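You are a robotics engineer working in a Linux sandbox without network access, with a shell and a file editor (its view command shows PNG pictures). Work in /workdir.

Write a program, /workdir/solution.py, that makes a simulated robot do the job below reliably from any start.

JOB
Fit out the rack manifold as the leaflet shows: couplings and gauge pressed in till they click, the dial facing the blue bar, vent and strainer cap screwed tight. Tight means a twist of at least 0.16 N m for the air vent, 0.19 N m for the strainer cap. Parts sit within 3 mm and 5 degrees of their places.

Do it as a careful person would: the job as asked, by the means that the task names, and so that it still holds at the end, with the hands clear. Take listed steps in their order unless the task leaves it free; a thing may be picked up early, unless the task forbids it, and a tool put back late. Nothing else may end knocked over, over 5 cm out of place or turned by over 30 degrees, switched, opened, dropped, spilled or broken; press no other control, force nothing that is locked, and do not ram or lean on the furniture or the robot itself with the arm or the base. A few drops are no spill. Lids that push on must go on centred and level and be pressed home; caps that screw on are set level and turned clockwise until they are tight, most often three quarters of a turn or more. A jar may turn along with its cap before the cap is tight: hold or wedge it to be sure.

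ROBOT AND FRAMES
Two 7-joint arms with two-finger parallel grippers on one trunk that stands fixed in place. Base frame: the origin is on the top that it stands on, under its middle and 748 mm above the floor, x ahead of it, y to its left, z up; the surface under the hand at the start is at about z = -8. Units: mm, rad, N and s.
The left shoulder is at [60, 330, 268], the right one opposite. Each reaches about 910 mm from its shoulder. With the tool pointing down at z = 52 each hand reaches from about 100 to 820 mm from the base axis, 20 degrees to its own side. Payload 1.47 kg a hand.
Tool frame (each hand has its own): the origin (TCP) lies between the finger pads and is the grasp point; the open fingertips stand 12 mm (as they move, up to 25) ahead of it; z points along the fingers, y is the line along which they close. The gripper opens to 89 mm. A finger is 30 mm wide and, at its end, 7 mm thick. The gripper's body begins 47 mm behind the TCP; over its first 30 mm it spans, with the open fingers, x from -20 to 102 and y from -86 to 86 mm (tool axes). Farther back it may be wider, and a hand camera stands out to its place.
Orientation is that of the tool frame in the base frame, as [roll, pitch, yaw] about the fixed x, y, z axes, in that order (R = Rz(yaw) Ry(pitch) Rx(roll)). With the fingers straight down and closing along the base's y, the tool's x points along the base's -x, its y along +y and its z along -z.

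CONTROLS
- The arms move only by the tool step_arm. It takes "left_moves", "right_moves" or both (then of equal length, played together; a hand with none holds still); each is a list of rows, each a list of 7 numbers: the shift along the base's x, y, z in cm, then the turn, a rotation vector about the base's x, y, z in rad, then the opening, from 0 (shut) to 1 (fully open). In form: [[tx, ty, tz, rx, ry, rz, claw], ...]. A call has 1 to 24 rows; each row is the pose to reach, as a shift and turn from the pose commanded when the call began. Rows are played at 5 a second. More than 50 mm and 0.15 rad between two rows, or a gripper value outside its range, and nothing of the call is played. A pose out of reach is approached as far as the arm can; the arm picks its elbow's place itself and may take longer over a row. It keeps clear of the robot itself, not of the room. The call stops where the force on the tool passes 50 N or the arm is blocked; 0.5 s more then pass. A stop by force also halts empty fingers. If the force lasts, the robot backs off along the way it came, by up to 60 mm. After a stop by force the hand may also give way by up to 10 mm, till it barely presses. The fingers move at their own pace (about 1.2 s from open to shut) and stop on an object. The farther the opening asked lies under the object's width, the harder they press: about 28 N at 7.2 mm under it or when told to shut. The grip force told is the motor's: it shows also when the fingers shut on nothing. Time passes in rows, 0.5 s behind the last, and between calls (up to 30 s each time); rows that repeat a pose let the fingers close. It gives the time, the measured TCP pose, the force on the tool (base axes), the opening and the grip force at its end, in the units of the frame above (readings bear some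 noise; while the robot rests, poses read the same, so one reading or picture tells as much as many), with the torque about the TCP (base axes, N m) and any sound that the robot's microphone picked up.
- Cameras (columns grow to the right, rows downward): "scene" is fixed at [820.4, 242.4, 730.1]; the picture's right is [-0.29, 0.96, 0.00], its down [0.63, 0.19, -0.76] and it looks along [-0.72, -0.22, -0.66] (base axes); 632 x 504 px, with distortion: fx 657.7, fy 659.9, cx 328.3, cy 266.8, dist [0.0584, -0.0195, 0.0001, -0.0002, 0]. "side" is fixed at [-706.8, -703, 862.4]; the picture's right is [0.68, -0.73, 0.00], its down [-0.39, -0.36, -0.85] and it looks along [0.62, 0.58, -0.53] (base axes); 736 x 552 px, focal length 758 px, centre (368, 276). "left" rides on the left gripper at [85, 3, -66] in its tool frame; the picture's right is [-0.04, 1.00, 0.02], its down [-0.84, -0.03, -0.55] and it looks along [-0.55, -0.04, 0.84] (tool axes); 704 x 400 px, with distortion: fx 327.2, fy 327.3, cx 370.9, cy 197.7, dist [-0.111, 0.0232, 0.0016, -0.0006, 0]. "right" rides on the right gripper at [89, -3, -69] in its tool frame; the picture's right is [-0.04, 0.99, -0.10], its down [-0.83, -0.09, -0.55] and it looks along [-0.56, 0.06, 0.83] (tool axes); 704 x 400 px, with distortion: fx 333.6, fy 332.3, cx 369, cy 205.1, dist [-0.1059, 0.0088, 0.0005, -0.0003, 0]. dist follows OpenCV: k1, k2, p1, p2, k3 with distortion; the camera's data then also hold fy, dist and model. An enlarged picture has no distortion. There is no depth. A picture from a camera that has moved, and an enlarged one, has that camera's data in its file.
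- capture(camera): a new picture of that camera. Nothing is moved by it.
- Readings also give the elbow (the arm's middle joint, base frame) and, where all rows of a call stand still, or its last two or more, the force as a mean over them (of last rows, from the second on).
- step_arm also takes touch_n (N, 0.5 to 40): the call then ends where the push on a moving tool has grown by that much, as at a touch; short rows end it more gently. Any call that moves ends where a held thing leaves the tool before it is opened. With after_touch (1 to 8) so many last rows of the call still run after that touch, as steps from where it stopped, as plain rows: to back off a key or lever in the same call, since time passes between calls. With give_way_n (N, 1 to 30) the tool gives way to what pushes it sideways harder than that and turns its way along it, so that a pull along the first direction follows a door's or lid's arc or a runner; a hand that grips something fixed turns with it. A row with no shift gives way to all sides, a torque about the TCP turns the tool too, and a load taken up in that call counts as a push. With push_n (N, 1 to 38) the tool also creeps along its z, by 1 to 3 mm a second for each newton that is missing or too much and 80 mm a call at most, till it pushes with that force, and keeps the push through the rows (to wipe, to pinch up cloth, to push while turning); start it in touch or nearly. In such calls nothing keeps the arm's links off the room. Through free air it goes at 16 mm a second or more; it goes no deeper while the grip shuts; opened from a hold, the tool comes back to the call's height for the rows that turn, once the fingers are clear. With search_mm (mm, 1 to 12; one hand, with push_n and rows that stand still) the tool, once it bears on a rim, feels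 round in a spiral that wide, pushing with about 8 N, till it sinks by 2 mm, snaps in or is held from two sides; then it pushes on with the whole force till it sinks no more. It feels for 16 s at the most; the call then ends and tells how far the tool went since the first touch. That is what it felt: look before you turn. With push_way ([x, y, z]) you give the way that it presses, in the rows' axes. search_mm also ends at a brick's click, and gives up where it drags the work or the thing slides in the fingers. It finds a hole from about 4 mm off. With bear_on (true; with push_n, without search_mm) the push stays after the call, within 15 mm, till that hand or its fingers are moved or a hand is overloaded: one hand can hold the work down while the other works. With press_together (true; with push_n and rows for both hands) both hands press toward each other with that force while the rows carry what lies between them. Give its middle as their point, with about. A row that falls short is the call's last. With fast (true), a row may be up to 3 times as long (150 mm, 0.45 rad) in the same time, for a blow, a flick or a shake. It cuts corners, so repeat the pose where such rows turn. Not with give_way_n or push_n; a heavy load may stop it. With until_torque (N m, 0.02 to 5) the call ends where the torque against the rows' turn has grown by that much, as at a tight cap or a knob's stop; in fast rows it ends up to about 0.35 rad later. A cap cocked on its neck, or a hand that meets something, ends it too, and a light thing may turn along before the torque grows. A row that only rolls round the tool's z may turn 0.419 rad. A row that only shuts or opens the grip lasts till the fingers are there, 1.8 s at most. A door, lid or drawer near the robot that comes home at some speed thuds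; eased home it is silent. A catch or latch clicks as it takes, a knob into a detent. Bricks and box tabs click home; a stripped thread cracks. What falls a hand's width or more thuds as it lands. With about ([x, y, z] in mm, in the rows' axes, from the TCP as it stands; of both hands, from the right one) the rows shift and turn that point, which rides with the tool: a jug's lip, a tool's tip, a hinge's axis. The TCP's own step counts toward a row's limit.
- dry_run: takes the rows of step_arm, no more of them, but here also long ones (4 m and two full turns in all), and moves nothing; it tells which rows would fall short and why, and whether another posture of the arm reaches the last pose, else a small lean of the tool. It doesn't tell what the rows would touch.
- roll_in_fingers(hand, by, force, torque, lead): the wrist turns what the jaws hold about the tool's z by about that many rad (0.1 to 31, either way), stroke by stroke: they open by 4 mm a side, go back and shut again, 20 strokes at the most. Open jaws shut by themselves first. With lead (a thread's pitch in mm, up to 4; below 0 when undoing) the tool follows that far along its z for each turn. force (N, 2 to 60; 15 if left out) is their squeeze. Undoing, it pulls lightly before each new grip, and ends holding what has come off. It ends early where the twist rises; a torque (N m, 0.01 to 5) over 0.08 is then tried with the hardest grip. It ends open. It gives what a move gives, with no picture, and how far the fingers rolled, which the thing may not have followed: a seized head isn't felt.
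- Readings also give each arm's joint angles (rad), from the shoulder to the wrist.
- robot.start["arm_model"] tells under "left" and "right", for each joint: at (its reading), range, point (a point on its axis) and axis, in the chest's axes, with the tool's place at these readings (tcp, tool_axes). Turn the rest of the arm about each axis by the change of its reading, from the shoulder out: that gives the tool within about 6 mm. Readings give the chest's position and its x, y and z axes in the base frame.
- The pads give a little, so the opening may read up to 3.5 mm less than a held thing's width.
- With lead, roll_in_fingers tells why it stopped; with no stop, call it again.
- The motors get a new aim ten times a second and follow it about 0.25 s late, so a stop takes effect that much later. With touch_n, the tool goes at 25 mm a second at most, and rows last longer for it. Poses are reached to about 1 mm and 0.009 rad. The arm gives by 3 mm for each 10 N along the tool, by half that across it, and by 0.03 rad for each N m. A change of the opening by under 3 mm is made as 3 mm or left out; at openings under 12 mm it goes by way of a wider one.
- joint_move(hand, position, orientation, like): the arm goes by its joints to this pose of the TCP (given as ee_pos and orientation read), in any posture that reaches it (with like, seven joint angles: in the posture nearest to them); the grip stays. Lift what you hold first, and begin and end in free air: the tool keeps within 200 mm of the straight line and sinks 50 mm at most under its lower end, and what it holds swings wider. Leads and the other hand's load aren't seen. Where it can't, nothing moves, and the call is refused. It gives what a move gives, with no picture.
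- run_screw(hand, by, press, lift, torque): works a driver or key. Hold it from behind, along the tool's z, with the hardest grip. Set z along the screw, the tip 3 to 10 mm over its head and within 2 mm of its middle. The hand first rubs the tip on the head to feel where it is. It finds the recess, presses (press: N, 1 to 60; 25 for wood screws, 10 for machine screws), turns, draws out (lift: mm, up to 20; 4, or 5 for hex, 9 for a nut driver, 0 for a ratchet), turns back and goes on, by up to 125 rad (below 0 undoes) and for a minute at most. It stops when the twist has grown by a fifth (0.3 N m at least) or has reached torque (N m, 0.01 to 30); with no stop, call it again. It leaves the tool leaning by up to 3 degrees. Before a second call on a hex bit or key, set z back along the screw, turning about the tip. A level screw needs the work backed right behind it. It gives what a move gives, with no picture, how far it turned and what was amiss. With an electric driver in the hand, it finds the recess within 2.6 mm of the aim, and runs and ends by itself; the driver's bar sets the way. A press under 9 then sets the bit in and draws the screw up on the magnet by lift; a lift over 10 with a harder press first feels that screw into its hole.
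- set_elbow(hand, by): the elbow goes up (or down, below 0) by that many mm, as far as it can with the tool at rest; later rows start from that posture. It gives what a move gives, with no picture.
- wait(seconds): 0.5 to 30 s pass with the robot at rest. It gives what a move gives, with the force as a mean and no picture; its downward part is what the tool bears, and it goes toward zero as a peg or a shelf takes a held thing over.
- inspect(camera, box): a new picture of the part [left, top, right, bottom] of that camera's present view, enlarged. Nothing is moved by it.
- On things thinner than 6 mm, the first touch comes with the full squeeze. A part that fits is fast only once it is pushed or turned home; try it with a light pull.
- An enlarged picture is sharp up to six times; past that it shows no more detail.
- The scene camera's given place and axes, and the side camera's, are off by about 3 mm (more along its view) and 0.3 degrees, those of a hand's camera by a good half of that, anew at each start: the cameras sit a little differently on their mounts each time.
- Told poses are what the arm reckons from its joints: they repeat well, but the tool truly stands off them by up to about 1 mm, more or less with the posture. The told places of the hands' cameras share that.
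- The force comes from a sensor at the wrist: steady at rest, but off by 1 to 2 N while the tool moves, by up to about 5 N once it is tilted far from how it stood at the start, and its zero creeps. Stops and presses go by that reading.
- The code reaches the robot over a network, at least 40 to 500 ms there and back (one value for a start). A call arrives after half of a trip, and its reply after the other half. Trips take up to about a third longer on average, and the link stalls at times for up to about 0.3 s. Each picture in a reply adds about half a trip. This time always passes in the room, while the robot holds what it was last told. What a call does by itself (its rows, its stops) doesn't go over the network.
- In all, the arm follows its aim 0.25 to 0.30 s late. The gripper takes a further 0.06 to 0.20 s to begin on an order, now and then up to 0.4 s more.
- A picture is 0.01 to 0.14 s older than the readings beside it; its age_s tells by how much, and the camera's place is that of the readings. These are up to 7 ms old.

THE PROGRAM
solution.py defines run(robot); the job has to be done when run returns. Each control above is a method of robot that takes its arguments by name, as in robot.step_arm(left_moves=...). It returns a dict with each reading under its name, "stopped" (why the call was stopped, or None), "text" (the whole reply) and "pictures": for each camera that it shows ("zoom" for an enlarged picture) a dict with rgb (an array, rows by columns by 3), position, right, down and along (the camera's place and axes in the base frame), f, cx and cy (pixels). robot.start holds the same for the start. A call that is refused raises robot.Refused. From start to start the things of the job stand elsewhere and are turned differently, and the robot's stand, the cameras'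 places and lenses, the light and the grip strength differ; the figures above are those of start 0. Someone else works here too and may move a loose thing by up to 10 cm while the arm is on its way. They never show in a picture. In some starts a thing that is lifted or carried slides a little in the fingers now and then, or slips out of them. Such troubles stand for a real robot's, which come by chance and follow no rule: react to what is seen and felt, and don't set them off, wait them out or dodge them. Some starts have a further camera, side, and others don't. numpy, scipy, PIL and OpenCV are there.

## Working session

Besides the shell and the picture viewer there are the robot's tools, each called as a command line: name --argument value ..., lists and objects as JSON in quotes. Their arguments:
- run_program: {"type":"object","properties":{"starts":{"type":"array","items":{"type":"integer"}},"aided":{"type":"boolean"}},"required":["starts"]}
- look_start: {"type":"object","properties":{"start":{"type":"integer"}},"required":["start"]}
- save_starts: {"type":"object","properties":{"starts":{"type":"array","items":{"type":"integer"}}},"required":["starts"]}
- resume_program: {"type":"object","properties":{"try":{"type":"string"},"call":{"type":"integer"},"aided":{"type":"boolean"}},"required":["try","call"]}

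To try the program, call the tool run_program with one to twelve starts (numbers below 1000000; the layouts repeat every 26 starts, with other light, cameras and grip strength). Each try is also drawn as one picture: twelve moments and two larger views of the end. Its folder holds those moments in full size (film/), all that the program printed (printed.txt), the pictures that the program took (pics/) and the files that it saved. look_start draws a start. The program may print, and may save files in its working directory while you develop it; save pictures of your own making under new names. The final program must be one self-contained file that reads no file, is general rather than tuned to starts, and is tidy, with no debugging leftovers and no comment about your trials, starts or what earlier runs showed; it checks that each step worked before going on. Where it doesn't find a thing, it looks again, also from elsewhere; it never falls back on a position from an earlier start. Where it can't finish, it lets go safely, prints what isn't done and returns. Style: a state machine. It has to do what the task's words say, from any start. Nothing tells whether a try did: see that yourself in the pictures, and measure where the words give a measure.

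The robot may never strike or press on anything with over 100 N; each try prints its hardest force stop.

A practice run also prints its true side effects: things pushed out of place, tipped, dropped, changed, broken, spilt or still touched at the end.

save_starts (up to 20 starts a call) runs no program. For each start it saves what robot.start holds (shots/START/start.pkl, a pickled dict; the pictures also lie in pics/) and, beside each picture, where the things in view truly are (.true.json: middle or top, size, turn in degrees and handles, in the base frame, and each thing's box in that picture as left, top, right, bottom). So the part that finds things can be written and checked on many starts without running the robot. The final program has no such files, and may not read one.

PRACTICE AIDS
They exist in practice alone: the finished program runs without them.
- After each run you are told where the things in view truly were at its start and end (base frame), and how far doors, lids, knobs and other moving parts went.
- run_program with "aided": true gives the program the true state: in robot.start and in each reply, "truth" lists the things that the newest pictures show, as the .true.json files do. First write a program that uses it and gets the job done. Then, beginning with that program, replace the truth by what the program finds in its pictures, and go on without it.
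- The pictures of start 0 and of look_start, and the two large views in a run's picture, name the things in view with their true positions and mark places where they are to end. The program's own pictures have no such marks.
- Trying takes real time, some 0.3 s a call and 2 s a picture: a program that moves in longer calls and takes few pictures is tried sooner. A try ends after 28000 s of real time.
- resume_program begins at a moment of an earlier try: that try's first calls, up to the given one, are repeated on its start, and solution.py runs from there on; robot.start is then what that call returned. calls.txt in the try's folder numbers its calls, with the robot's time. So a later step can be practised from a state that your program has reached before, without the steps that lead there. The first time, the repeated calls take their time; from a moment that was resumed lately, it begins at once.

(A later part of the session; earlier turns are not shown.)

```bash
cd /workdir; cat src/85_hands.py
```

```text
# ----------------------------------------------------------------------------
# Taking, setting and fastening
# ----------------------------------------------------------------------------
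SQUEEZE = 12.0  # how far under a part's width the jaws are told to shut
LIGHT_PUSH = 6.0  # N
HARDEST_PRESS = 42.0  # N
THREAD_PITCH = 1.2
LEAST_THREAD = 0.4  # the share of its thread that a part has to run down before it gets tight
LARGEST_SLIP = 4.5


@dataclass
class Load:
    hand: str
    part: Part
    grip: Grip
    opening: float  # as it read when the part was taken


class Handler:
    """The movements near the parts. Each starts above its place, and `withdraw` leads back there."""

    def __init__(self, rig, room, scout):
        self.rig, self.room, self.scout = rig, room, scout
        self.load = None
        self.approach = None

    def go(self, approach):
        rig, hand = self.rig, approach.hand
        self.approach = approach
        if self.load:
            balls = self.load.part.placed(inverse(self.load.grip.hold)).balls() + [0, 0, 0, 6]
            self.scout.go(hand, approach.posture, approach.above, balls)
            return
        planner = Planner(rig, hand, self.room.solids(), approach.opening)
        if abs(rig.jaws[hand] - approach.opening) > 0.5 and planner.gap(rig.joints(hand)[None])[0] > 3:
            rig.set_jaws(hand, approach.opening)
        self.scout.go(hand, approach.posture, approach.above)
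        if abs(rig.opening(hand) - approach.opening) > 2:
            rig.set_jaws(hand, approach.opening)

    def withdraw(self, gently=False):
        """Lifts the hand straight up to where its approach began. Tells whether nothing held it back."""
        approach, self.approach = self.approach, None
        offset = (approach.above - self.rig.aim[approach.hand])[:3, 3]
        if norm(offset - offset[2] * approach.way_up) < 25 and offset[2] > 2:
            goal = shifted(self.rig.aim[approach.hand], offset[2] * approach.way_up)
            if not gently:
                self.rig.move(approach.hand, goal, step=15)
            elif self.rig.glide(approach.hand, goal, step=2, touch_n=2 * LIGHT_PUSH):
                self.approach = approach
        return not self.approach

    def come_near(self, hand, goal, height, way_up=UP):
        """Comes down through what should be free air to `height` above a pose."""
        for stage, step in ((height + 12, 5), (height, 3)):
            for _ in range(3):
                before = self.rig.height(hand)
                if not self.rig.lower(hand, goal, stage * way_up, step):
                    break
                if before - self.rig.height(hand) < 2.5:
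                    raise Misplaced(f"the {hand} hand met something on its way down")
                step = 1.5

    def feel_for(self, hand, goal, beyond):
        """Goes gently down to `beyond` under a pose. Gives the height above it of the first touch; or None."""
        zero = self.rig.force(hand)
        if not self.rig.lower(hand, goal, -beyond * UP, 1.0):
            return None
        return self.rig.height(hand) - goal[2, 3] + 0.1 * (self.rig.force(hand) - zero)[2]

    def touch_bench(self, approach):
        """Feels for the bench with the shut fingertips. Gives how much higher it is than was thought; or None."""
        self.come_near(approach.hand, approach.pose, 6)
        error = self.feel_for(approach.hand, shifted(approach.pose, -BENCH_GAP * UP), 9.0)
        DBG.log("LEVEL error", approach.hand, approach.pose[:3, 3], error)  #DBG
        self.withdraw()
        return error

    def shut_on(self, hand, width):
        self.rig.set_jaws(hand, width - SQUEEZE)
        if not width - 5 < self.rig.opening(hand) < width + 3:
            raise Misplaced(f"the {hand} jaws read {self.rig.opening(hand):.0f} mm instead of {width:.0f} mm")

    def note_load(self, hand, part, grip):
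        self.load = Load(hand, part, grip, self.rig.opening(hand))
        self.room.forget(part)
        self.room.carried.append(part)

    def held_part(self):
        """The held part, placed where the hand has it now."""
        self.load.part.pose = self.rig.pose(self.load.hand) @ inverse(self.load.grip.hold)
        return self.load.part

    def forget_load(self):
        self.room.forget(self.held_part())
        self.load = None

    def holds(self):
        """Whether the jaws still bear on something."""
        return self.rig.opening(self.load.hand) > self.rig.jaws[self.load.hand] + 2.5

    def check_jaws(self):
        if not self.holds():
            raise Setback(f"the {self.load.part.kind.name} has slipped out")

    def check_load(self):
        """Makes sure, by the jaws and by the hand's camera, that the load sits as it should."""
        hand, part = self.load.hand, self.held_part()
        if abs(self.rig.opening(hand) - self.load.opening) > 3:
            raise Setback(f"the {part.kind.name} has slipped")
        view = self.rig.look(hand)
        slip = slip_seen(view, self.room.cover(view), part, self.rig.pose(hand))
        DBG.held(self, "slip %.1f" % slip)  #DBG
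        if abs(slip) > LARGEST_SLIP:
            raise Setback(f"the {part.kind.name} sits {abs(slip):.0f} mm off in the fingers")

    def take(self, part, approach, exactly):
        """Shuts the jaws on a loose part. To take a lying one exactly, the fingertips first feel for the bench."""
        rig, hand, grip = self.rig, approach.hand, approach.grip
        goal = part.pose @ grip.hold
        rig.move(hand, shifted(goal, approach.lift))
        if exactly and part.rest == "lying":
            spare = part.centre[2] - self.room.bench + replace(grip, width=rig.opening(hand)).lowest(EX)
            self.come_near(hand, goal, 4 - spare)
            error = self.feel_for(hand, shifted(goal, -spare * UP), 6.0)
            DBG.log("BENCH error", error)  #DBG
            rig.lower(hand, goal, (error or 0) * UP, 2)
        else:
            self.come_near(hand, goal, 0, approach.way_up)
        self.shut_on(hand, grip.width)
        DBG.log("TAKE miss", carry(inverse(goal), rig.pose(hand)[:3, 3]), "width", rig.opening(hand), grip.width)  #DBG
        self.note_load(hand, part, grip)

    def let_go(self):
        hand, opening = self.load.hand, self.rig.opening(self.load.hand)
        self.forget_load()
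        self.rig.set_jaws(hand, opening + 3)
        self.rig.set_jaws(hand, max(opening + 7, self.approach.opening))

    def put_down(self, approach):
        hand = approach.hand
        for height, step in ((25, 5), (4, 2), (-4, 1)):
            self.rig.lower(hand, approach.pose, height * UP, step)
        self.let_go()

    def set_down_here(self):
        """Lowers the load till it touches whatever is under it, and lets go."""
        rig, hand = self.rig, self.load.hand
        self.forget_load()
        with suppress(Setback):
            rig.glide(hand, shifted(rig.aim[hand], (self.room.bench - rig.height(hand)) * UP), 4, touch_n=TOUCH)
        rig.set_jaws(hand, rig.opening(hand) + 10)
        rig.rise(hand, LIFT)

    def sink(self, hand, goal, zero, push):
        """Lets the held part sink as far as a push takes it. Gives how far the hand stays above `goal`."""
        rig = self.rig
        for _ in range(8):
            self.check_jaws()
            rig.bear(hand, push, zero, self.held_part().at(0))
            short, borne = rig.height(hand) - goal[2, 3], (rig.force(hand) - zero)[2]
            DBG.log("SINK", short, rig.force(hand) - zero, (rig.pose(hand) - goal)[:2, 3])  #DBG
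            if short < -4 or borne > push - 1.5:
                break
            if short > 8 and borne < TOUCH:
                rig.glide(hand, shifted(rig.aim[hand], -short * UP), 1.5, touch_n=TOUCH)
        self.check_jaws()
        return short

    def push_home(self, hand, zero, contact, pushes):
        """Bears down ever harder, till a click is heard."""
        for push in pushes:
            if not self.rig.clicked:
                self.rig.bear(hand, push, zero, contact)
                DBG.log("PUSH", push, self.rig.height(hand), self.rig.force(hand) - zero, self.rig.clicked)  #DBG
        self.rig.bear(hand, 15, zero, contact)
        self.rig.bear(hand, TOUCH, zero, contact)

    def stays_in(self, hand, zero, contact):
        """Tries what the jaws hold with a light pull."""
        start = self.rig.aim[hand]
        self.rig.bear(hand, -LIGHT_PUSH, zero, contact)
        pull = (zero - self.rig.force(hand))[2]
        DBG.log("PULL", pull)  #DBG
        self.rig.glide(hand, start, step=2.5, rest=2)
        return pull > 0.4 * LIGHT_PUSH

    def set_in(self, approach, depth):
        """Leads the held part `depth` mm into the port under it. Tells whether it could also be clicked home."""
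        rig, hand, goal, part = self.rig, approach.hand, approach.pose, self.load.part
        kind = part.kind
        self.come_near(hand, goal, depth + 8)
        self.check_load()
        zero, rig.clicked = rig.force(hand), False
        short = self.feel_for(hand, goal, 3.0)
        DBG.log("SET", kind.name, "depth", depth, "short", short, (rig.pose(hand) - goal)[:3, 3])  #DBG
        for reach in (4, 7) if kind.twist else (0, 4, 7):
            felt = reach and "sank" in rig.search(hand, reach, 8)
            for push in kind.entry_pushes:
                short = self.sink(hand, goal, zero, push)
                if short < 1:
                    break
            DBG.log("ENTERED", reach, felt, short)  #DBG
            if short < (7 if felt else 1.2 if kind.twist else max(0.4 * depth, 3)):
                break
        else:
            raise Setback(f"the {kind.name} does not go into its port")
        foot = self.held_part().at(0)
        if kind in (RED, BLUE) and self.load.grip.lowest(UP) > (kind.entry + kind.travel) * part.scale + 5:
            self.push_home(hand, zero, foot, (14, 18, 22, 25, 26))
        home = rig.clicked and self.stays_in(hand, zero, foot)
        rig.bear(hand, 1.0, zero, foot)
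        return home

    def touch_top(self, part, approach):
        """Sets the shut fingertips on a part in its port. Gives the force that reads as none."""
        self.come_near(approach.hand, approach.pose, part.kind.entry + 2)
        zero = self.rig.force(approach.hand)
        high = self.feel_for(approach.hand, approach.pose, part.kind.travel * part.scale + 6)
        DBG.log("PRESS", part.kind.name, "high", high)  #DBG
        if high is None or high > 0.75 * part.kind.entry:
            raise Misplaced(f"the {part.kind.name} does not stand in its port")
        return zero

    def seat(self, part, approach):
        """Pushes a part lightly down its port. Gives how far its top is then above home."""
        zero = self.touch_top(part, approach)
        for _ in range(8):
            self.rig.bear(approach.hand, LIGHT_PUSH, zero, part.at(part.kind.length))
            if (self.rig.force(approach.hand) - zero)[2] > LIGHT_PUSH - 1.5:
                break
        DBG.log("SEATED", self.rig.height(approach.hand) - approach.pose[2, 3])  #DBG
        return self.rig.height(approach.hand) - approach.pose[2, 3]

    def press(self, part, approach):
        """Presses a part down with the shut fingers till it clicks. Gives how far its top is then above home."""
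        zero = self.touch_top(part, approach)
        pushes = *np.arange(10, HARDEST_PRESS, 4), *[HARDEST_PRESS] * 3
        self.push_home(approach.hand, zero, part.at(part.kind.length), pushes)
        high = self.rig.height(approach.hand) - approach.pose[2, 3] + part.kind.travel * part.scale
        DBG.log("PRESSED", high)  #DBG
        return high

    def grasp_in_port(self, part, approach):
        """Shuts the jaws on a part in its port, centred on it. Gives the force that reads as none."""
        rig, hand = self.rig, approach.hand
        self.come_near(hand, approach.pose, 0)
        zero = rig.force(hand)
        self.shut_on(hand, approach.grip.width)
        rig.bear(hand, 2.0, zero, part.centre)
        return zero

    def roll(self, hand, angle, pace=0.3, sink=0.0, **options):
        """Turns the hand about its own axis, clockwise as seen from behind. Gives how far it got, and if it was stopped."""
        rig = self.rig
        start, before = rig.aim[hand], rig.pose(hand)
        shares = np.linspace(0, 1, int(abs(angle) / pace) + 2)[1:]
        poses = [start @ pose_of(turn(share * angle * UP), share * sink * UP) for share in shares]
        stopped = rig.follow(hand, poses + poses[-1:] * 2, **options)
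        return angle / 2 + wrap(heading((inverse(before) @ rig.pose(hand))[:3, 0]) - angle / 2), stopped

    def tighten(self, hand, twist, slack, room_to_turn):
        """Turns on in small steps till the torque is well over `twist`. Gives how far it turned and the torque."""
        angle = torque = 0.0
        for _ in range(12):
            step = np.clip(1.6 * twist - torque, 0.03, 0.08)
            if torque > 1.5 * twist or angle + step > room_to_turn:
                break
            self.roll(hand, step, 0.02)
            angle, torque = angle + step, self.rig.torque(hand)[2] - slack
            DBG.log("TIGHTEN", angle, torque)  #DBG
        return angle, torque

    def regrip(self, approach, angle):
        """Opens the jaws, turns the hand and shuts them again. Gives how far it turned and the torque that reads as none."""
        self.rig.set_jaws(approach.hand, approach.opening)
        gone, slack = self.roll(approach.hand, angle, 0.4)[0], self.rig.torque(approach.hand)[2]
        self.shut_on(approach.hand, approach.grip.width)
        return gone, slack

    def screw(self, part, approach, ahead, back):
        """Screws a part in, by strokes that keep within the given angles, till it takes its twist.

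        One that gets tight too soon sits cocked, and is undone again.
        """
        rig, hand, kind = self.rig, approach.hand, part.kind
        lead = THREAD_PITCH / (2 * np.pi)
        slack = rig.torque(hand)[2]
        zero = self.grasp_in_port(part, approach)
        angle = total = torque = 0.0
        while torque < 1.2 * kind.twist:
            if total * lead > 2 * kind.travel:
                raise Misplaced(f"the {kind.name} turns without getting tight")
            if ahead - angle < min(0.8, (ahead + back) / 2):
                gone, slack = self.regrip(approach, -back - angle)
                angle += gone
            if norm(rig.force(hand) - zero) > LIGHT_PUSH:
                rig.bear(hand, 2.0, zero, part.centre)
            stroke = ahead - angle
            gone, stopped = self.roll(hand, stroke, 0.2, stroke * lead, until_torque=0.6 * kind.twist)
            DBG.log("STROKE", gone, total + gone, rig.force(hand) - zero, rig.torque(hand)[2] - slack)  #DBG
            more, torque = self.tighten(hand, kind.twist, slack, stroke - gone) if stopped else (0, 0)
            angle, total = angle + gone + more, total + max(gone + more, 0.3)
        DBG.log("SCREWED", total, torque)  #DBG
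        if total * lead < LEAST_THREAD * kind.travel:
            while total > -np.pi:
                angle += self.regrip(approach, ahead - angle)[0]
                gone = self.roll(hand, -back - angle, 0.2, (-back - angle) * lead)[0]
                angle, total = angle + gone, total + min(gone, -0.3)
            raise Misplaced(f"the {kind.name} got tight too soon")
        rig.set_jaws(hand, approach.opening)
```

```bash
cd /workdir; cat src/90_job.py; cat tools/seg.sh tools/sum.sh tools/lv.sh tools/ed.py
```

```text
# ----------------------------------------------------------------------------
# The job
# ----------------------------------------------------------------------------
MOST_ATTEMPTS = 20  # fresh plans and setbacks together, for each step


class Job:
    """A state machine: each state is a method that returns the next state."""

    def __init__(self, robot):
        self.rig = Rig(robot)
        self.room = Room(self.rig)
        self.scout = Scout(self.rig, self.room)
        self.tactics = Tactics(self.rig, self.room)
        self.handler = Handler(self.rig, self.room, self.scout)
        self.done = set()
        self.attempts = dict.fromkeys((None, *STEPS), 0)
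        self.setbacks = {}  # the last one of each step
        self.port = None  # of the present step
        self.part = None  # that is being worked on
        self.is_home = False  # whether that part has clicked home already
        self.is_fast = False  # whether it has stayed in its port at a pull
        self.plan = None
        self.to_move_early = []

    def run(self):
        state = self.survey
        while state:
            DBG.log("STATE", state.__name__, self.port)  #DBG
            try:
                state = state()
            except Setback as setback:
                DBG.log("SETBACK", type(setback).__name__, setback)  #DBG
                self.setbacks[self.port] = setback
                self.attempts[self.port] += 1
                hopeless = self.attempts[self.port] > MOST_ATTEMPTS + 4
                state = None if state == self.finish else self.finish if hopeless else self.recover
        for port in STEPS:
            if port not in self.done:
                print(f"Not done: {port} ({self.setbacks.get(port, 'not reached')})")

    def survey(self):
        for hand in HANDS:
            self.rig.jaws[hand] = 0
            self.rig.rise(hand, max(0, 380 - self.rig.height(hand)))
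        self.scout.survey()
        return self.feel_bench

    def feel_bench(self):
        """Touches the bench with each hand, since pictures tell its height only roughly."""
        errors = []
        for hand in sorted(HANDS, key=self.rig.height):
            with suppress(NoWay):
                errors.append(self.handler.touch_bench(self.go(self.tactics.touches(hand))))
        errors = [error for error in errors if error is not None]
        if errors:
            self.scout.calibrate(self.room.manifold.raised(np.mean(errors)), height_doubt=0.05)
        self.to_move_early = [part for part in self.room.loose if self.tactics.will_be_hemmed_in(part)]
        DBG.note("room", numbers=self.room.manifold.numbers, corr=self.rig.corrections, tones=self.rig.bench_tones)  #DBG
        return self.choose

    def choose(self):
        """Settles the next step, and the part and the grip for it."""
        DBG.checkpoint(self)  #DBG
        room = self.room
        ports = [port for port in STEPS if port not in self.done and self.attempts[port] < MOST_ATTEMPTS
                 and (port != "cap" or "strainer" in self.done)]
        if not ports:
            return self.finish
        self.port, self.is_home, self.is_fast = ports[0], False, False
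        self.attempts[self.port] += 1
        if self.port in room.in_ports:
            self.part = room.in_ports[self.port]
            return self.fasten
        if not any(part.kind is STEPS[self.port] for part in room.loose):
            self.part = room.seated(self.port)
            return self.find
        self.plan = None
        self.to_move_early += [part for part in room.loose if part.is_askew and part.kind is STEPS[self.port]]
        while self.to_move_early and not self.plan:
            part = self.to_move_early.pop()
            self.plan = self.tactics.relay(part) if part in room.loose else None
        self.plan = self.plan or self.tactics.plan_for(self.port)
        if not self.plan:
            self.part = next(part for part in room.loose if part.kind is STEPS[self.port])
            self.attempts[self.port] += MOST_ATTEMPTS // 5
            raise Misplaced(f"no hand can get at the {self.part.kind.name}")
        self.part = self.plan.part
        DBG.log("PLAN", self.part.kind.name, self.part.centre, self.part.rest, self.plan.pick.hand, self.plan.port, "cost", self.plan.cost, "z", self.plan.pick.grip.hold[:3, 2], "x", self.plan.pick.grip.hold[:3, 0], "open", self.plan.pick.opening)  #DBG
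        return self.pick

    def find(self):
        """Looks for a part that is not where it was taken to be: in its port, around that place, then all over."""
        kind, room = self.part.kind, self.room
        room.forget(self.part)
        if kind is STEPS[self.port] and norm(self.part.centre - room.manifold.mouth(self.port)) < 120:
            part = room.seated(self.port, heading(self.part.pose[:3, 0]))
            if self.scout.sees_in_port(part, self.port):
                self.part = room.in_ports[self.port] = part
                return self.retake
        if not self.scout.look_for(kind, self.part.centre):
            self.attempts[self.port] += MOST_ATTEMPTS // 3
            raise Setback(f"the {kind.name} was not found")
        return self.choose

    def pick(self):
        part, approach = self.part, self.plan.pick
        self.handler.go(approach)
        if not self.scout.sees(part, self.rig.look(approach.hand)):
            DBG.log("UNSEEN"); DBG.true_miss(part)  #DBG
            self.handler.withdraw()
            if not self.scout.sees_from_elsewhere(part):
                raise Misplaced(f"the {part.kind.name} is not where it was")
        DBG.true_miss(part)  #DBG
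        pose = part.pose @ approach.grip.hold
        if norm((pose - approach.pose)[:3, 3]) > 8 or norm(turn_between(pose, approach.pose)) > 0.2:
            raise Setback(f"the {part.kind.name} has moved")
        if not self.handler.approach:
            self.handler.go(approach)
        self.handler.take(part, approach, exactly=bool(self.plan.port))
        self.handler.withdraw()
        return self.insert if self.plan.port else self.put_down

    def retake(self):
        """Takes a part out of its port again to set it in anew, unless it stays there at a light pull."""
        part, handler = self.part, self.handler
        approach = self.go(self.tactics.grasps_in_port(part, 16))
        zero = handler.grasp_in_port(part, approach)
        self.is_fast = handler.stays_in(approach.hand, zero, part.centre)
        if self.is_fast:
            self.rig.set_jaws(approach.hand, approach.opening)
            handler.withdraw()
            return self.fasten
        handler.note_load(approach.hand, part, approach.grip)
        return self.insert if handler.withdraw(gently=True) else self.leave_in_port

    def put_down(self):
        """Lays the held part on a free place of the bench, from where it is easy to take."""
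        load = self.handler.load
        rests, onward = self.tactics.rests(load.part, load.grip.rest)
        approach = self.go(self.tactics.put_downs(load.hand, load.part, load.grip, self.rig.joints(load.hand), rests, onward))
        self.handler.put_down(approach)
        self.part.pose = rests[approach.index].pose
        self.room.loose.append(self.part)
        self.handler.withdraw()
        shown = not self.part.is_askew and self.scout.sees(self.part, self.rig.look(approach.hand))
        DBG.true_miss(self.part)  #DBG
        return self.choose if shown else self.find

    def insert(self):
        load = self.handler.load
        approach = self.go(self.tactics.insertions(load.hand, load.part, load.grip, self.port, self.rig.joints(load.hand)))
        self.handler.check_load()
        self.is_home = self.handler.set_in(approach, self.tactics.depth(load.part, load.grip))
        return self.leave_in_port

    def leave_in_port(self):
        if self.handler.load:
            self.handler.let_go()
        self.part = self.room.in_ports[self.port] = self.room.seated(self.port, heading(self.part.pose[:3, 0]))
        hand = self.handler.approach.hand  #DBG
        self.handler.withdraw()
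        DBG.peek(self.rig, hand, self.part)  #DBG
        return self.fasten

    def fasten(self):
        kind = self.part.kind
        if self.is_home:
            return self.step_done
        return self.screw if kind.twist else self.face_dial if kind.head else self.press if kind.travel else self.seat

    def seat(self):
        high = self.handler.seat(self.part, self.go(self.tactics.presses(self.part)))
        self.handler.withdraw()
        if high > 3:
            raise Misplaced(f"the {self.part.kind.name} stands {high:.0f} mm too high")
        return self.step_done

    def press(self):
        high = self.handler.press(self.part, self.go(self.tactics.presses(self.part)))
        self.handler.withdraw()
        if not (high < 3.5 if self.rig.clicked else self.is_fast and high < 2.2):
            raise Misplaced(f"the {self.part.kind.name} did not click home")
        return self.step_done

    def screw(self):
        def strokes(approach):
            return np.minimum(self.tactics.free_roll(approach, self.part), 2.2)

        approaches = [way for way in self.tactics.grasps_in_port(self.part, 10)[:10] if strokes(way).sum() > 0.4]
        approach = self.go(sorted(approaches, key=lambda way: way.cost + 6 / strokes(way).sum()))
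        self.handler.screw(self.part, approach, *strokes(approach))
        self.handler.withdraw()
        return self.step_done

    def face_dial(self):
        """Sees on which face of the gauge the dial is, and turns that face toward the blue bar."""
        part, handler = self.part, self.handler
        wanted = heading(-self.room.manifold.pose[:3, 1])
        for turns_made in range(5):
            if not self.scout.sees_dial_in_front(part):
                part.pose = turned(part.pose, np.pi * UP)
            angle = wrap(heading(part.pose[:3, 0]) - wanted)
            DBG.log("DIAL off", angle)  #DBG
            if turns_made and abs(angle) < 0.02:
                return self.press
            turns = self.tactics.turns_in_port(part, angle)
            approach = self.go([way for way, _ in turns])
            angle = next(possible for way, possible in turns if way is approach)
            handler.grasp_in_port(part, approach)
            handler.roll(approach.hand, angle + turn_between(approach.pose, self.rig.pose(approach.hand))[2], 0.15)
            facing = (self.rig.pose(approach.hand) @ inverse(approach.grip.hold))[:3, 0]
            part.pose = self.room.seated(self.port, heading(facing)).pose
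            self.rig.set_jaws(approach.hand, approach.opening)
            handler.withdraw()
        raise Setback("the dial does not face the blue bar")

    def step_done(self):
        part = self.part
        part.pose = shifted(part.pose, -part.kind.travel * part.scale * UP)
        DBG.peek(self.rig, min(HANDS, key=lambda hand: norm(self.rig.pose(hand)[:3, 3] - part.centre)), part)  #DBG
        self.done.add(self.port)
        return self.choose

    def recover(self):
        """Gets the hand clear after a setback."""
        handler = self.handler
        if not self.port:
            return self.survey if self.attempts[None] < 3 else self.finish
        lost = isinstance(self.setbacks[self.port], Misplaced)
        if handler.load and not handler.holds():
            handler.forget_load()
            lost = True
        if handler.approach:
            self.tactics.failed.append(handler.approach)
            if not handler.load:
                self.rig.set_jaws(handler.approach.hand, handler.approach.opening)
            if not handler.withdraw(gently=bool(handler.load)):
                return self.leave_in_port
        return self.put_down if handler.load else self.find if lost else self.choose

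    def finish(self):
        """Sets down what may still be held, and takes both hands away."""
        if self.handler.load:
            self.handler.set_down_here()
        for hand in HANDS:
            self.scout.park(hand)
        return None

    def go(self, approaches):
        """Brings a hand to the first of the approaches to which there is a clear way."""
        for approach in approaches[:5]:
            try:
                self.handler.go(approach)
            except NoWay:
                continue
            return approach
        raise NoWay("no hand can get there")


def run(robot):
    if 1: return DBG.main(Job(robot))  #DBG
    Job(robot).run()
# seg.sh RUN FROM TO [width] [all]
d=$(ls -d /workdir/runs/*$1 | tail -1)
if [ -z "$5" ]; then f='\]   \. \|\] ODD\|\] SINK\|\] PUSH\|\] TIGHTEN'; else f='\] ODD'; fi
grep -v "$f" $d/log.txt | sed 's/ cpu[0-9]* real[0-9]*//; s/ q \[[^]]*\]//' | awk -F'[[ ]' -v a=$2 -v b=$3 '$2>=a && $2<=b' | cut -c1-${4:-150} | head -70
# sum.sh RUNPREFIX : setbacks etc. of each try
for d in /workdir/runs/$1*; do echo "== $(basename $d) $(tail -1 $d/log.txt | cut -d']' -f1) refused $(grep -c '\] refused' $d/log.txt)"; grep -h 'SETBACK\|UNSEEN' $d/log.txt | sed 's/ cpu[0-9]* real[0-9]*//' | cut -c1-130 | head -${2:-10}; done
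# lv.sh RUNPREFIX : heights
for d in /workdir/runs/$1*; do echo "$(basename $d) z: $(grep -h '\] manifold' $d/log.txt | sed 's/.*manifold \[ *//' | awk '{printf "%s ", $3}') LEVEL: $(grep -h 'LEVEL error' $d/log.txt | sed 's/.*\] //' | tr '\n' ' ') BENCH: $(grep -h 'BENCH error' $d/log.txt | sed 's/.*error //' | tr '\n' ' ') PRESS: $(grep -h '\] PRESS ' $d/log.txt | sed 's/.*high //' | tr '\n' ' ') SEAT: $(grep -h '\] SEATED' $d/log.txt | sed 's/.*SEATED //' | tr '\n' ' ')"; done
def sub(f,a,b,n=1):
    import glob
    p=glob.glob('/workdir/src/%s*.py'%f)[0]; s=open(p).read(); assert s.count(a)>=1,(f,a); assert n!=1 or s.count(a)==1,('many',f,a); open(p,'w').write(s.replace(a,b))
def between(f,a,z,b):
    import glob
    p=glob.glob('/workdir/src/%s*.py'%f)[0]; s=open(p).read(); i=s.index(a); j=s.index(z,i+1) if z else len(s); open(p,'w').write(s[:i]+b+s[j:])
```

```bash
cd /workdir; cat src/75_grips.py
```

```text
# ----------------------------------------------------------------------------
# Choice of grips, hands and resting places
# ----------------------------------------------------------------------------
BENCH_GAP = 1.5  # between the fingers and the bench, in a grip on a lying part
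LEAST_SPARE = 8.0  # by which the jaws are opened wider than a part
LIFT = 70.0
NO_WAY_ON = 30.0  # the cost of a resting place from which no hand can take a part to its port


@dataclass
class Grip:
    hold: np.ndarray  # the tool's pose in the part's frame
    width: float
    cost: float
    rest: str  # how the part can be put down from this grip
    way_out: np.ndarray = None  # in the part's frame; straight up if there is none
    release: np.ndarray = None  # the tool's pose in the frame of the part at that rest, where it differs from the hold

    def lowest(self, axis, spare=0.0):
        """How far the fingertips come down along an axis of the part's frame."""
        corners = [(x, side * ((self.width + spare) / 2 + 7), tip_reach(self.width))
                   for x in (-PAD_HALF_WIDTH, PAD_HALF_WIDTH) for side in (-1, 1)]
        return (carry(self.hold, corners) @ axis).min()

    @property
    def leaves_foot_free(self):
        return self.hold[2, 2] < 0.1 and self.lowest(UP) > 6


def pinches(part):
    """Where a lying part can be pinched: the point, the closing line, the width, and a cost."""
    kind, found = part.kind, []
    for rank, (along, width) in enumerate(kind.side_grips):
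        rolls = (0,) if kind.head else (0, -0.22, 0.22)
        found += [(along * UP, turn(roll * UP) @ EY, width, 0.25 * rank + 3 * abs(roll)) for roll in rolls]
    if kind.head:
        ways = [(kind.head[0], turn(angle * EX) @ EY, 2 * kind.head[1]) for angle in (-0.5, -0.25, 0.25, 0.5)]
        found += [(along * UP, line, width, 0.3 + abs(line[2])) for along, line, width in ways]
    else:
        found += [(kind.length / 2 * UP + aside * EY, UP, kind.length, 1 + abs(aside) / 10) for aside in (0, -5, 5, -9, 9)]
    return [(point * part.scale, line, width * part.scale, cost) for point, line, width, cost in found]


def side_grips(part):
    """Grips on a lying part, as deep as the bench allows, with the pinch in the middle of the pads' low end."""
    grips = []
    for point, line, width, cost in pinches(part):
        down, across = unit(line * line[0] - EX), unit(np.cross(EX, line))
        for lean in np.radians([0, 20, -20, 35, -35, 45, -45, 55, -55, 64, -64]):
            way = np.cos(lean) * down + np.sin(lean) * across
            for side in (-1, 1):
                grip = Grip(pose_of(axes_from(way, np.cross(side * line, way)), point), width,
                            cost + 0.2 * abs(lean) + 2 * max(abs(lean) - 1, 0), "lying")
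                depth = (part.kind.girth * part.scale - BENCH_GAP + grip.lowest(EX, 12)) / -down[0]
                corner = tip_reach(width) * way + depth * down
                edge = np.cos(lean) * across - np.sin(lean) * down
                cuts = [corner + end * PAD_HALF_WIDTH * edge for end in (-1, 1)]
                cuts = [cut - (way if cut @ down > 0 else edge) * (cut @ down) / ((way if cut @ down > 0 else edge) @ down)
                        for cut in cuts]
                grip.hold[:3, 3] += depth * down - np.mean(cuts, 0)
                if norm(cuts[1] - cuts[0]) > 2 * abs(point[1]) + 7:
                    grips.append(grip)
    return grips


def top_grip(part, angle, lean=0.0, shallow=False):
    """A grip on a standing part from above; the more it leans, the nearer to the pads' low corner."""
    low, width = np.multiply(part.kind.top_grip, part.scale)
    low = max(low, part.scale * part.kind.length - 7) if shallow else low
    axes = turn(angle * UP) @ turn(lean * EY) @ axes_from(-UP, EX)
    aside = np.clip(50 * lean, -10, 10)
    height = low + (PAD_HALF_WIDTH - abs(aside)) * abs(np.sin(lean)) * (not shallow)
    hold = pose_of(axes, height * UP - axes @ [aside, 0, tip_reach(width)])
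    return Grip(hold, width, 2.5 * abs(lean) + 2 * shallow, "standing")


def top_angles(part):
    return around(2) + np.pi / 2 if part.kind.head else around(16)


def top_grips(part):
    return [top_grip(part, angle, lean, shallow) for angle in top_angles(part)
            for lean in (0, -0.2, 0.2, -0.5, 0.5, -0.8, 0.8)
            for shallow in (False, True)[:2 if part.kind in (RED, BLUE) else 1]]


def righting_grips(part):
    """Grips from above on a part that is askew, from which it can be put down in a plain rest."""
    up, grips = part.pose[2, :3], []
    square = [grip for grip in side_grips(part) if abs(grip.hold[0, 1]) < 0.01]
    rolled = [replace(grip, hold=pose_of(turn(roll * UP), 0) @ grip.hold, release=grip.hold)
              for grip in square for roll in around(2 if part.kind.head else 16)]
    upright = top_grips(part)
    if part.kind is CAP:
        # The cap is so squat that it settles by itself from a tilt, which spares the hand some of its lean.
        upright = [replace(top_grip(part, angle, lean), release=shifted(top_grip(part, angle, 0.6 * lean).hold, 6 * abs(lean) * UP))
                   for angle in top_angles(part) for lean in np.linspace(-0.9, 0.9, 7)]
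    for grip in upright + rolled:
        line, way = grip.hold[:3, 1], grip.hold[:3, 2]
        if abs(line @ up) < 0.65 and way @ up < -0.3:
            cost = grip.cost / 2 + 4 * abs(line @ up) + 2 * (1 + way @ up) + 4 * (grip.rest != part.kind.rests[0])
            grips.append(replace(grip, cost=cost, way_out=unit(up - line * (line @ up))))
    return grips


def unturned(part, grip):
    """The grip, for a part that is askew and is set on the bench with the same tilt, to settle by itself."""
    balls, tool = part.balls(), part.pose @ grip.hold
    lowest = min(min(balls[:, 2] - balls[:, 3]) - 2, replace(grip, hold=tool).lowest(UP, 17) - BENCH_GAP)
    rest = resting(part.kind, part.scale, "lying", np.r_[part.centre[:2], lowest], heading(part.pose[:3, 2]),
                   part.kind.length / 2)
    return replace(grip, rest="lying", release=inverse(rest.pose) @ tool, cost=grip.cost + 10)


def grips_on(part):
    """The grips on a part as it rests, the cheapest first."""
    grips = {"lying": side_grips, "standing": top_grips, "askew": righting_grips}[part.rest](part)
    return sorted(grips, key=lambda grip: grip.cost)


def varied_grips(part, pinch, numbers):
    """Holds around a pinch, their ways out and their costs: one for each row of eight numbers from -1 to 1."""
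    (point, line, width), up = pinch, part.pose[2, :3]
    roll, skew, lean, slant, side, *place = numbers.T[..., None]
    down = unit(line * (line @ up) - up)
    rolls = 0 if part.kind.head else 0.5 if abs(up[2]) < 0.9 else np.pi
    frames = turn(rolls * roll * UP) @ turn(0.4 * skew * down) @ axes_from(down, np.cross(line, down))
    holds = np.tile(np.eye(4), (len(numbers), 1, 1))
    holds[:, :3, :3] = frames @ turn(1.3 * lean * EY) @ turn(np.pi * (side > 0) * UP)
    on_pad = np.hstack(place) * [12, 2.5, 5.5] + [0, 0, tip_reach(width) - 9]
    holds[:, :3, 3] = point - (holds[:, :3, :3] @ on_pad[..., None])[..., 0]
    costs = 2 + 2 * np.abs(frames[:, :, 1] @ up) + 0.5 * (lean ** 2 + skew ** 2 + place[0] ** 2 + place[2])[:, 0]
    return holds, -(frames @ turn(np.abs(slant) * lean * EY))[:, :, 2], costs


@dataclass
class Approach:
    """A pose of a hand, and the posture from which it comes straight down onto it."""
    hand: str
    pose: np.ndarray
    posture: np.ndarray
    lift: np.ndarray  # the shift from the pose to where the hand is in that posture
    opening: float
    cost: float
    index: int  # of the pose among those that were offered
    grip: Grip = None

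    @property
    def above(self):
        return shifted(self.pose, self.lift)

    @property
    def way_up(self):
        """The hand's shift for each mm that it rises."""
        return self.lift / self.lift[2]


@dataclass
class Plan:
    part: Part
    pick: Approach
    port: str  # None where the part is first to be put down elsewhere
    cost: float


def cheapest(options):
    return min(filter(None, options), key=lambda option: option.cost, default=None)


class Tactics:
    def __init__(self, rig, room, failed=(), leeway=0.0):
        self.rig, self.room, self.failed, self.leeway = rig, room, list(failed), leeway

    def planner(self, hand, opening, without=None, loaded=False):
        return Planner(self.rig, hand, self.room.solids(without), opening, hazard=self.room.hazard if loaded else None,
                       other_parked=True, leeway=self.leeway)

    def approaches(self, hand, poses, opening, without, costs=0.0, lifts=LIFT * UP, enough=np.inf, loaded_at=None):
        """The best approach to each of the poses that the hand can reach, the cheapest first.

        For a hand that comes with a load, `loaded_at` is the posture that it comes from.
        """
        poses = np.reshape(poses, (-1, 4, 4))
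        planner = self.planner(hand, opening, without, loaded_at is not None)
        gaps = Planner(self.rig, hand, self.room.things(without), opening).tool_gap(poses, 12.0)
        gaps = np.minimum(gaps, planner.column_gap(poses))
        lifts = np.broadcast_to(lifts, (len(poses), 3))
        costs = costs + 2 * ramp(gaps, 4, 0) + ramp(gaps, 12, 0)
        for failed in self.failed:
            alike = (norm((poses - failed.pose)[:, :3, 3]) < 12) & (norm(turn_between(poses, failed.pose)) < 0.3)
            costs = costs + 2.0 * alike * (failed.hand == hand)
        untried = [k for k in np.argsort(costs) if gaps[k] > 0]
        found = {}
        while untried and len(found) < enough:
            batch, untried = np.array(untried[:32]), untried[32:]
            index, postures, cost = planner.reach(poses[batch], lifts[batch], loaded_at)
            index, cost = batch[index], cost + costs[batch[index]]
            for row in np.argsort(cost):
                k = index[row]
                found.setdefault(k, Approach(hand, poses[k], postures[row], lifts[k], opening, cost[row], k))
        return sorted(found.values(), key=lambda approach: approach.cost)

    def picks(self, part, grips, hands=HANDS):
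        """Some good approaches that take a part by one of the grips, the cheapest first."""
        found = {}
        for hand in hands:
            for width in {grip.width for grip in grips}:
                alike = [grip for grip in grips if grip.width == width]
                poses = [part.pose @ grip.hold for grip in alike]
                lifts = [LIFT * (UP if grip.way_out is None else part.pose[:3, :3] @ grip.way_out) for grip in alike]
                for spare, cost in ((17, 0.0), (LEAST_SPARE, 1.2)):
                    costs = [grip.cost + cost for grip in alike]
                    for approach in self.approaches(hand, poses, width + spare, part, costs, lifts, enough=6):
                        approach.grip = alike[approach.index]
                        key = hand, width, approach.index
                        found[key] = cheapest([found.get(key), approach])
        return sorted(found.values(), key=lambda pick: pick.cost)

    def odd_grips(self, part):
        """Grips on a part that is hemmed in, found by trial. They are good enough to take it to a freer place."""
        kind, grips, chance = part.kind, [], np.random.default_rng(len(self.failed))
        places = [(along, EY, width) for along, width in kind.side_grips]
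        places += [(kind.head[0], EX, kind.head[2]) if kind.head else (kind.length / 2, UP, kind.length)]
        for along, line, width in places:
            if abs(line @ part.pose[2, :3]) > 0.65:
                continue
            pinch = along * part.scale * UP, line, width * part.scale
            planner = self.planner(HANDS[0], pinch[2] + LEAST_SPARE)
            numbers = chance.uniform(-1, 1, (500, 8))
            for spread in (0.3, 0.2, 0.1, 0.05, 0):
                holds, ways, costs = varied_grips(part, pinch, numbers)
                poses = np.repeat(holds[:, None], 4, 1)
                poses[:, :, :3, 3] += ways[:, None] * [[0], [12], [30], [55]]
                poses = part.pose @ poses.reshape(-1, 4, 4)
                gaps = np.minimum(planner.tool_gap(poses, 2.5), planner.column_gap(poses)).reshape(-1, 4).min(1)
                best = np.argsort(costs / 4 - gaps)[:25]
                numbers = np.clip(numbers[best].repeat(8, 0) + chance.normal(0, spread, (200, 8)), -1, 1)
            grips += [Grip(holds[k], pinch[2], costs[k] + 2.5 - gaps[k], part.rest, ways[k])
                      for k in best if gaps[k] > 0]
            DBG.log("ODD", along, gaps[best[[0, -1]]])  #DBG
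        return [unturned(part, grip) for grip in grips if grip.way_out @ part.pose[2, :3] > 0.25] if part.is_askew else grips

    def depth(self, part, grip):
        """How deep a part is led into its port before the hand lets go."""
        return min(part.kind.entry * part.scale, grip.lowest(UP) - 2)

    def insertions(self, hand, part, grip, port, loaded_at=None):
        """The approaches that set a held part into its port."""
        seat = self.room.manifold.mouth(port) - self.depth(part, grip) * UP
        angles = self.room.manifold.numbers[3] + around(16)
        poses = [pose_of(turn(angle * UP), seat) @ grip.hold for angle in angles]
        return self.approaches(hand, poses, grip.width + 10, part, 0.6 * ramp(grip.hold[2, 2], -0.6, 0), loaded_at=loaded_at)

    def direct(self, part, port):
        """The best plan in which one hand takes the part and sets it into its port; or None."""
        best = None
        grips = [] if part.is_askew else [grip for grip in grips_on(part) if grip.leaves_foot_free]
        for hand in HANDS:
            for pick in self.picks(part, grips, [hand])[:8]:
                if not best or pick.cost + 2 < best.cost:
                    insertion = cheapest(self.insertions(hand, part, pick.grip, port, pick.posture))
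                    best = cheapest([best, insertion and Plan(part, pick, port, pick.cost + insertion.cost)])
        return best

    def from_above(self, part, grips, opening):
        found = []
        for hand in HANDS:
            found += self.approaches(hand, [part.pose @ grip.hold for grip in grips], opening, part,
                                     [grip.cost for grip in grips], 50 * UP)
        for approach in found:
            approach.grip = grips[approach.index]
        return sorted(found, key=lambda approach: approach.cost)

    def grasps_in_port(self, part, spare):
        """The approaches of either hand that take a part which stands in its port."""
        grips = [top_grip(part, angle) for angle in top_angles(part)]
        return self.from_above(part, grips, grips[0].width + spare)

    def presses(self, part):
        """The approaches of either hand that set the shut fingertips on a part which stands in its port."""
        place = (part.kind.length * part.scale + tip_reach(0)) * UP
        holds = [pose_of(axes_from(-UP, level(angle)), place) for angle in top_angles(part)]
        return self.from_above(part, [Grip(hold, 0, 0, "standing") for hold in holds], 0)

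    def touches(self, hand):
        """The approaches that set a hand's shut fingertips on the bare bench, the nearer to the manifold the better."""
        places = [place for place in self.free_places() for _ in range(4)]
        poses = [pose_of(axes_from(-UP, level(k * np.pi / 2)), place + tip_reach(0) * UP) for k, place in enumerate(places)]
        costs = [norm(place - self.room.manifold.pose[:3, 3]) / 100 for place in places]
        return self.approaches(hand, [shifted(pose, BENCH_GAP * UP) for pose in poses], 0, None, costs)

    def free_roll(self, approach, part):
        """How far the hand can turn about the vertical from the pose of an approach: clockwise, and the other way."""
        planner = self.planner(approach.hand, approach.opening, part)
        joints = planner.arm.solve(approach.pose[None], approach.posture[None])[0]
        angles = np.arange(0, 6.2, 0.05)
        ranges = []
        for way in (1, -1):
            postures = joints + way * planner.arm.sense * angles[:, None] * np.eye(7)[6]
            clear = (planner.gap(postures) > 0) & (np.abs(postures[:, 6]) < planner.arm.high[6] - 0.25)
            ranges.append(angles[max(np.argmin(clear) - 1, 0)])
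        return ranges

    def turns_in_port(self, part, angle):
        """Approaches, each with the turn (clockwise) that takes a part in its port nearest to `angle`; the best first."""
        options = []
        for approach in self.grasps_in_port(part, 18):
            ahead, back = self.free_roll(approach, part)
            for wanted in (angle, angle - 2 * np.pi * np.sign(angle)):
                possible = np.clip(wanted, -back, ahead)
                options.append((approach.cost + 0.3 * abs(wanted) + 6 * abs(wanted - possible) ** 0.5, approach, possible))
        return [option[1:] for option in sorted(options, key=lambda option: option[0])]

    def free_places(self, part=None, count=8):
        """Roomy places on the bench within easy reach, well apart from each other."""
        room = self.room
        places = room.cells[::5, ::5][room.bare[::5, ::5]]
        spans = np.array([norm((places - arm.shoulder)[:, :2]) for arm in self.rig.arms.values()])
        space = clearance(room.things(part) + room.plates, (places + 5 * UP)[:, None], 0.0, 110.0)
        merit = np.where(space > 50, space - 0.15 * np.abs(spans - 450).sum(0), -np.inf)
        found = []
        while len(found) < count and np.isfinite(merit.max()):
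            found.append(places[merit.argmax()])
            merit[norm(places - found[-1]) < 90] = -np.inf
        return found

    def rests(self, part, rest):
        """The part as it could be put down at free places, and what it would cost to take it on to its port."""
        port = next(port for port, kind in STEPS.items() if kind is part.kind and port not in self.room.in_ports)
        rests = [resting(part.kind, part.scale, rest, place, angle, part.kind.length / 2)
                 for place in self.free_places(part) for angle in around(8)]
        onward = np.full(len(rests), NO_WAY_ON)
        grips = [top_grip(part, np.pi / 2, lean) for lean in (0, -0.5, 0.5)]
        if rest == "lying" and part.kind is CAP:
            grips = [top_grip(part, 0, 0.8), top_grip(part, np.pi, -0.8)]
        elif rest == "lying":
            grips = [grip for grip in side_grips(part) if grip.hold[2, 2] < -0.5 and grip.hold[0, 0] > 0][:2]
        for hand in HANDS:
            for grip in grips:
                insertions = self.insertions(hand, part, grip, port) if grip.cost + 3 < onward.min() else []
                poses = [rested.pose @ grip.hold for rested in rests] if insertions else []
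                for approach in self.approaches(hand, poses, grip.width + 40, part, grip.cost) if poses else []:
                    span = min(norm(way.posture - approach.posture) * 0.3 + way.cost for way in insertions)
                    way_on = approach.cost + span + norm((approach.pose - insertions[0].pose)[:3, 3]) / 400
                    onward[approach.index] = min(onward[approach.index], way_on)
        return rests, onward

    def put_downs(self, hand, part, grip, loaded_at, rests, onward):
        poses = [rest.pose @ (grip.hold if grip.release is None else grip.release) for rest in rests]
        return self.approaches(hand, poses, grip.width + 17, part, onward, enough=8, loaded_at=loaded_at)

    def relay(self, part):
        """The best plan in which the part is put down where it is easier to take; or None."""
        picks = self.picks(part, grips_on(part))
        if not picks or picks[0].cost > 6:
            picks += self.picks(part, self.odd_grips(part))
        picks = sorted(picks, key=lambda pick: pick.cost)[:8]
        rests = {rest: self.rests(part, rest) for rest in {pick.grip.rest for pick in picks}}
        best = None
        for pick in picks:
            if not best or best.cost > NO_WAY_ON:
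                down = cheapest(self.put_downs(pick.hand, part, pick.grip, pick.posture, *rests[pick.grip.rest]))
                best = cheapest([best, down and Plan(part, pick, None, pick.cost + down.cost)])
        return best

    def plan_for(self, port):
        """The plan that brings a part to a port, or to a better place, or takes another one out of its way; or None."""
        parts = [part for part in self.room.loose if part.kind is STEPS[port]]
        best = cheapest(self.direct(part, port) for part in parts)
        if not best or best.cost > 9:
            best = cheapest([best, *map(self.relay, parts)])
        for leeway in (5, 10):
            best = best or cheapest(map(Tactics(self.rig, self.room, self.failed, leeway).relay, parts))
        spans = {near: min(norm(near.centre - part.centre) for part in parts) for near in self.room.loose}
        for near in sorted(spans, key=spans.get):
            if not best and 0 < spans[near] < 130:
                best = self.relay(near)
        return best

    def will_be_hemmed_in(self, part):
        """Whether a loose part will be much harder to take once the ports before its own are filled."""
        last = max(index for index, kind in enumerate(STEPS.values()) if kind is part.kind)
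        costs = []
        for filled in (list(STEPS)[:last], []):
            room = copy(self.room)
            room.loose, room.in_ports = [part], {port: room.seated(port) for port in filled}
            costs.append(min((pick.cost for pick in Tactics(self.rig, room).picks(part, grips_on(part))), default=np.inf))
            if costs[0] < 4:
                return False
        DBG.log("HEMMED", part.kind.name, part.centre, np.array(costs))  #DBG
        return costs[0] > costs[1] + 1.5
```

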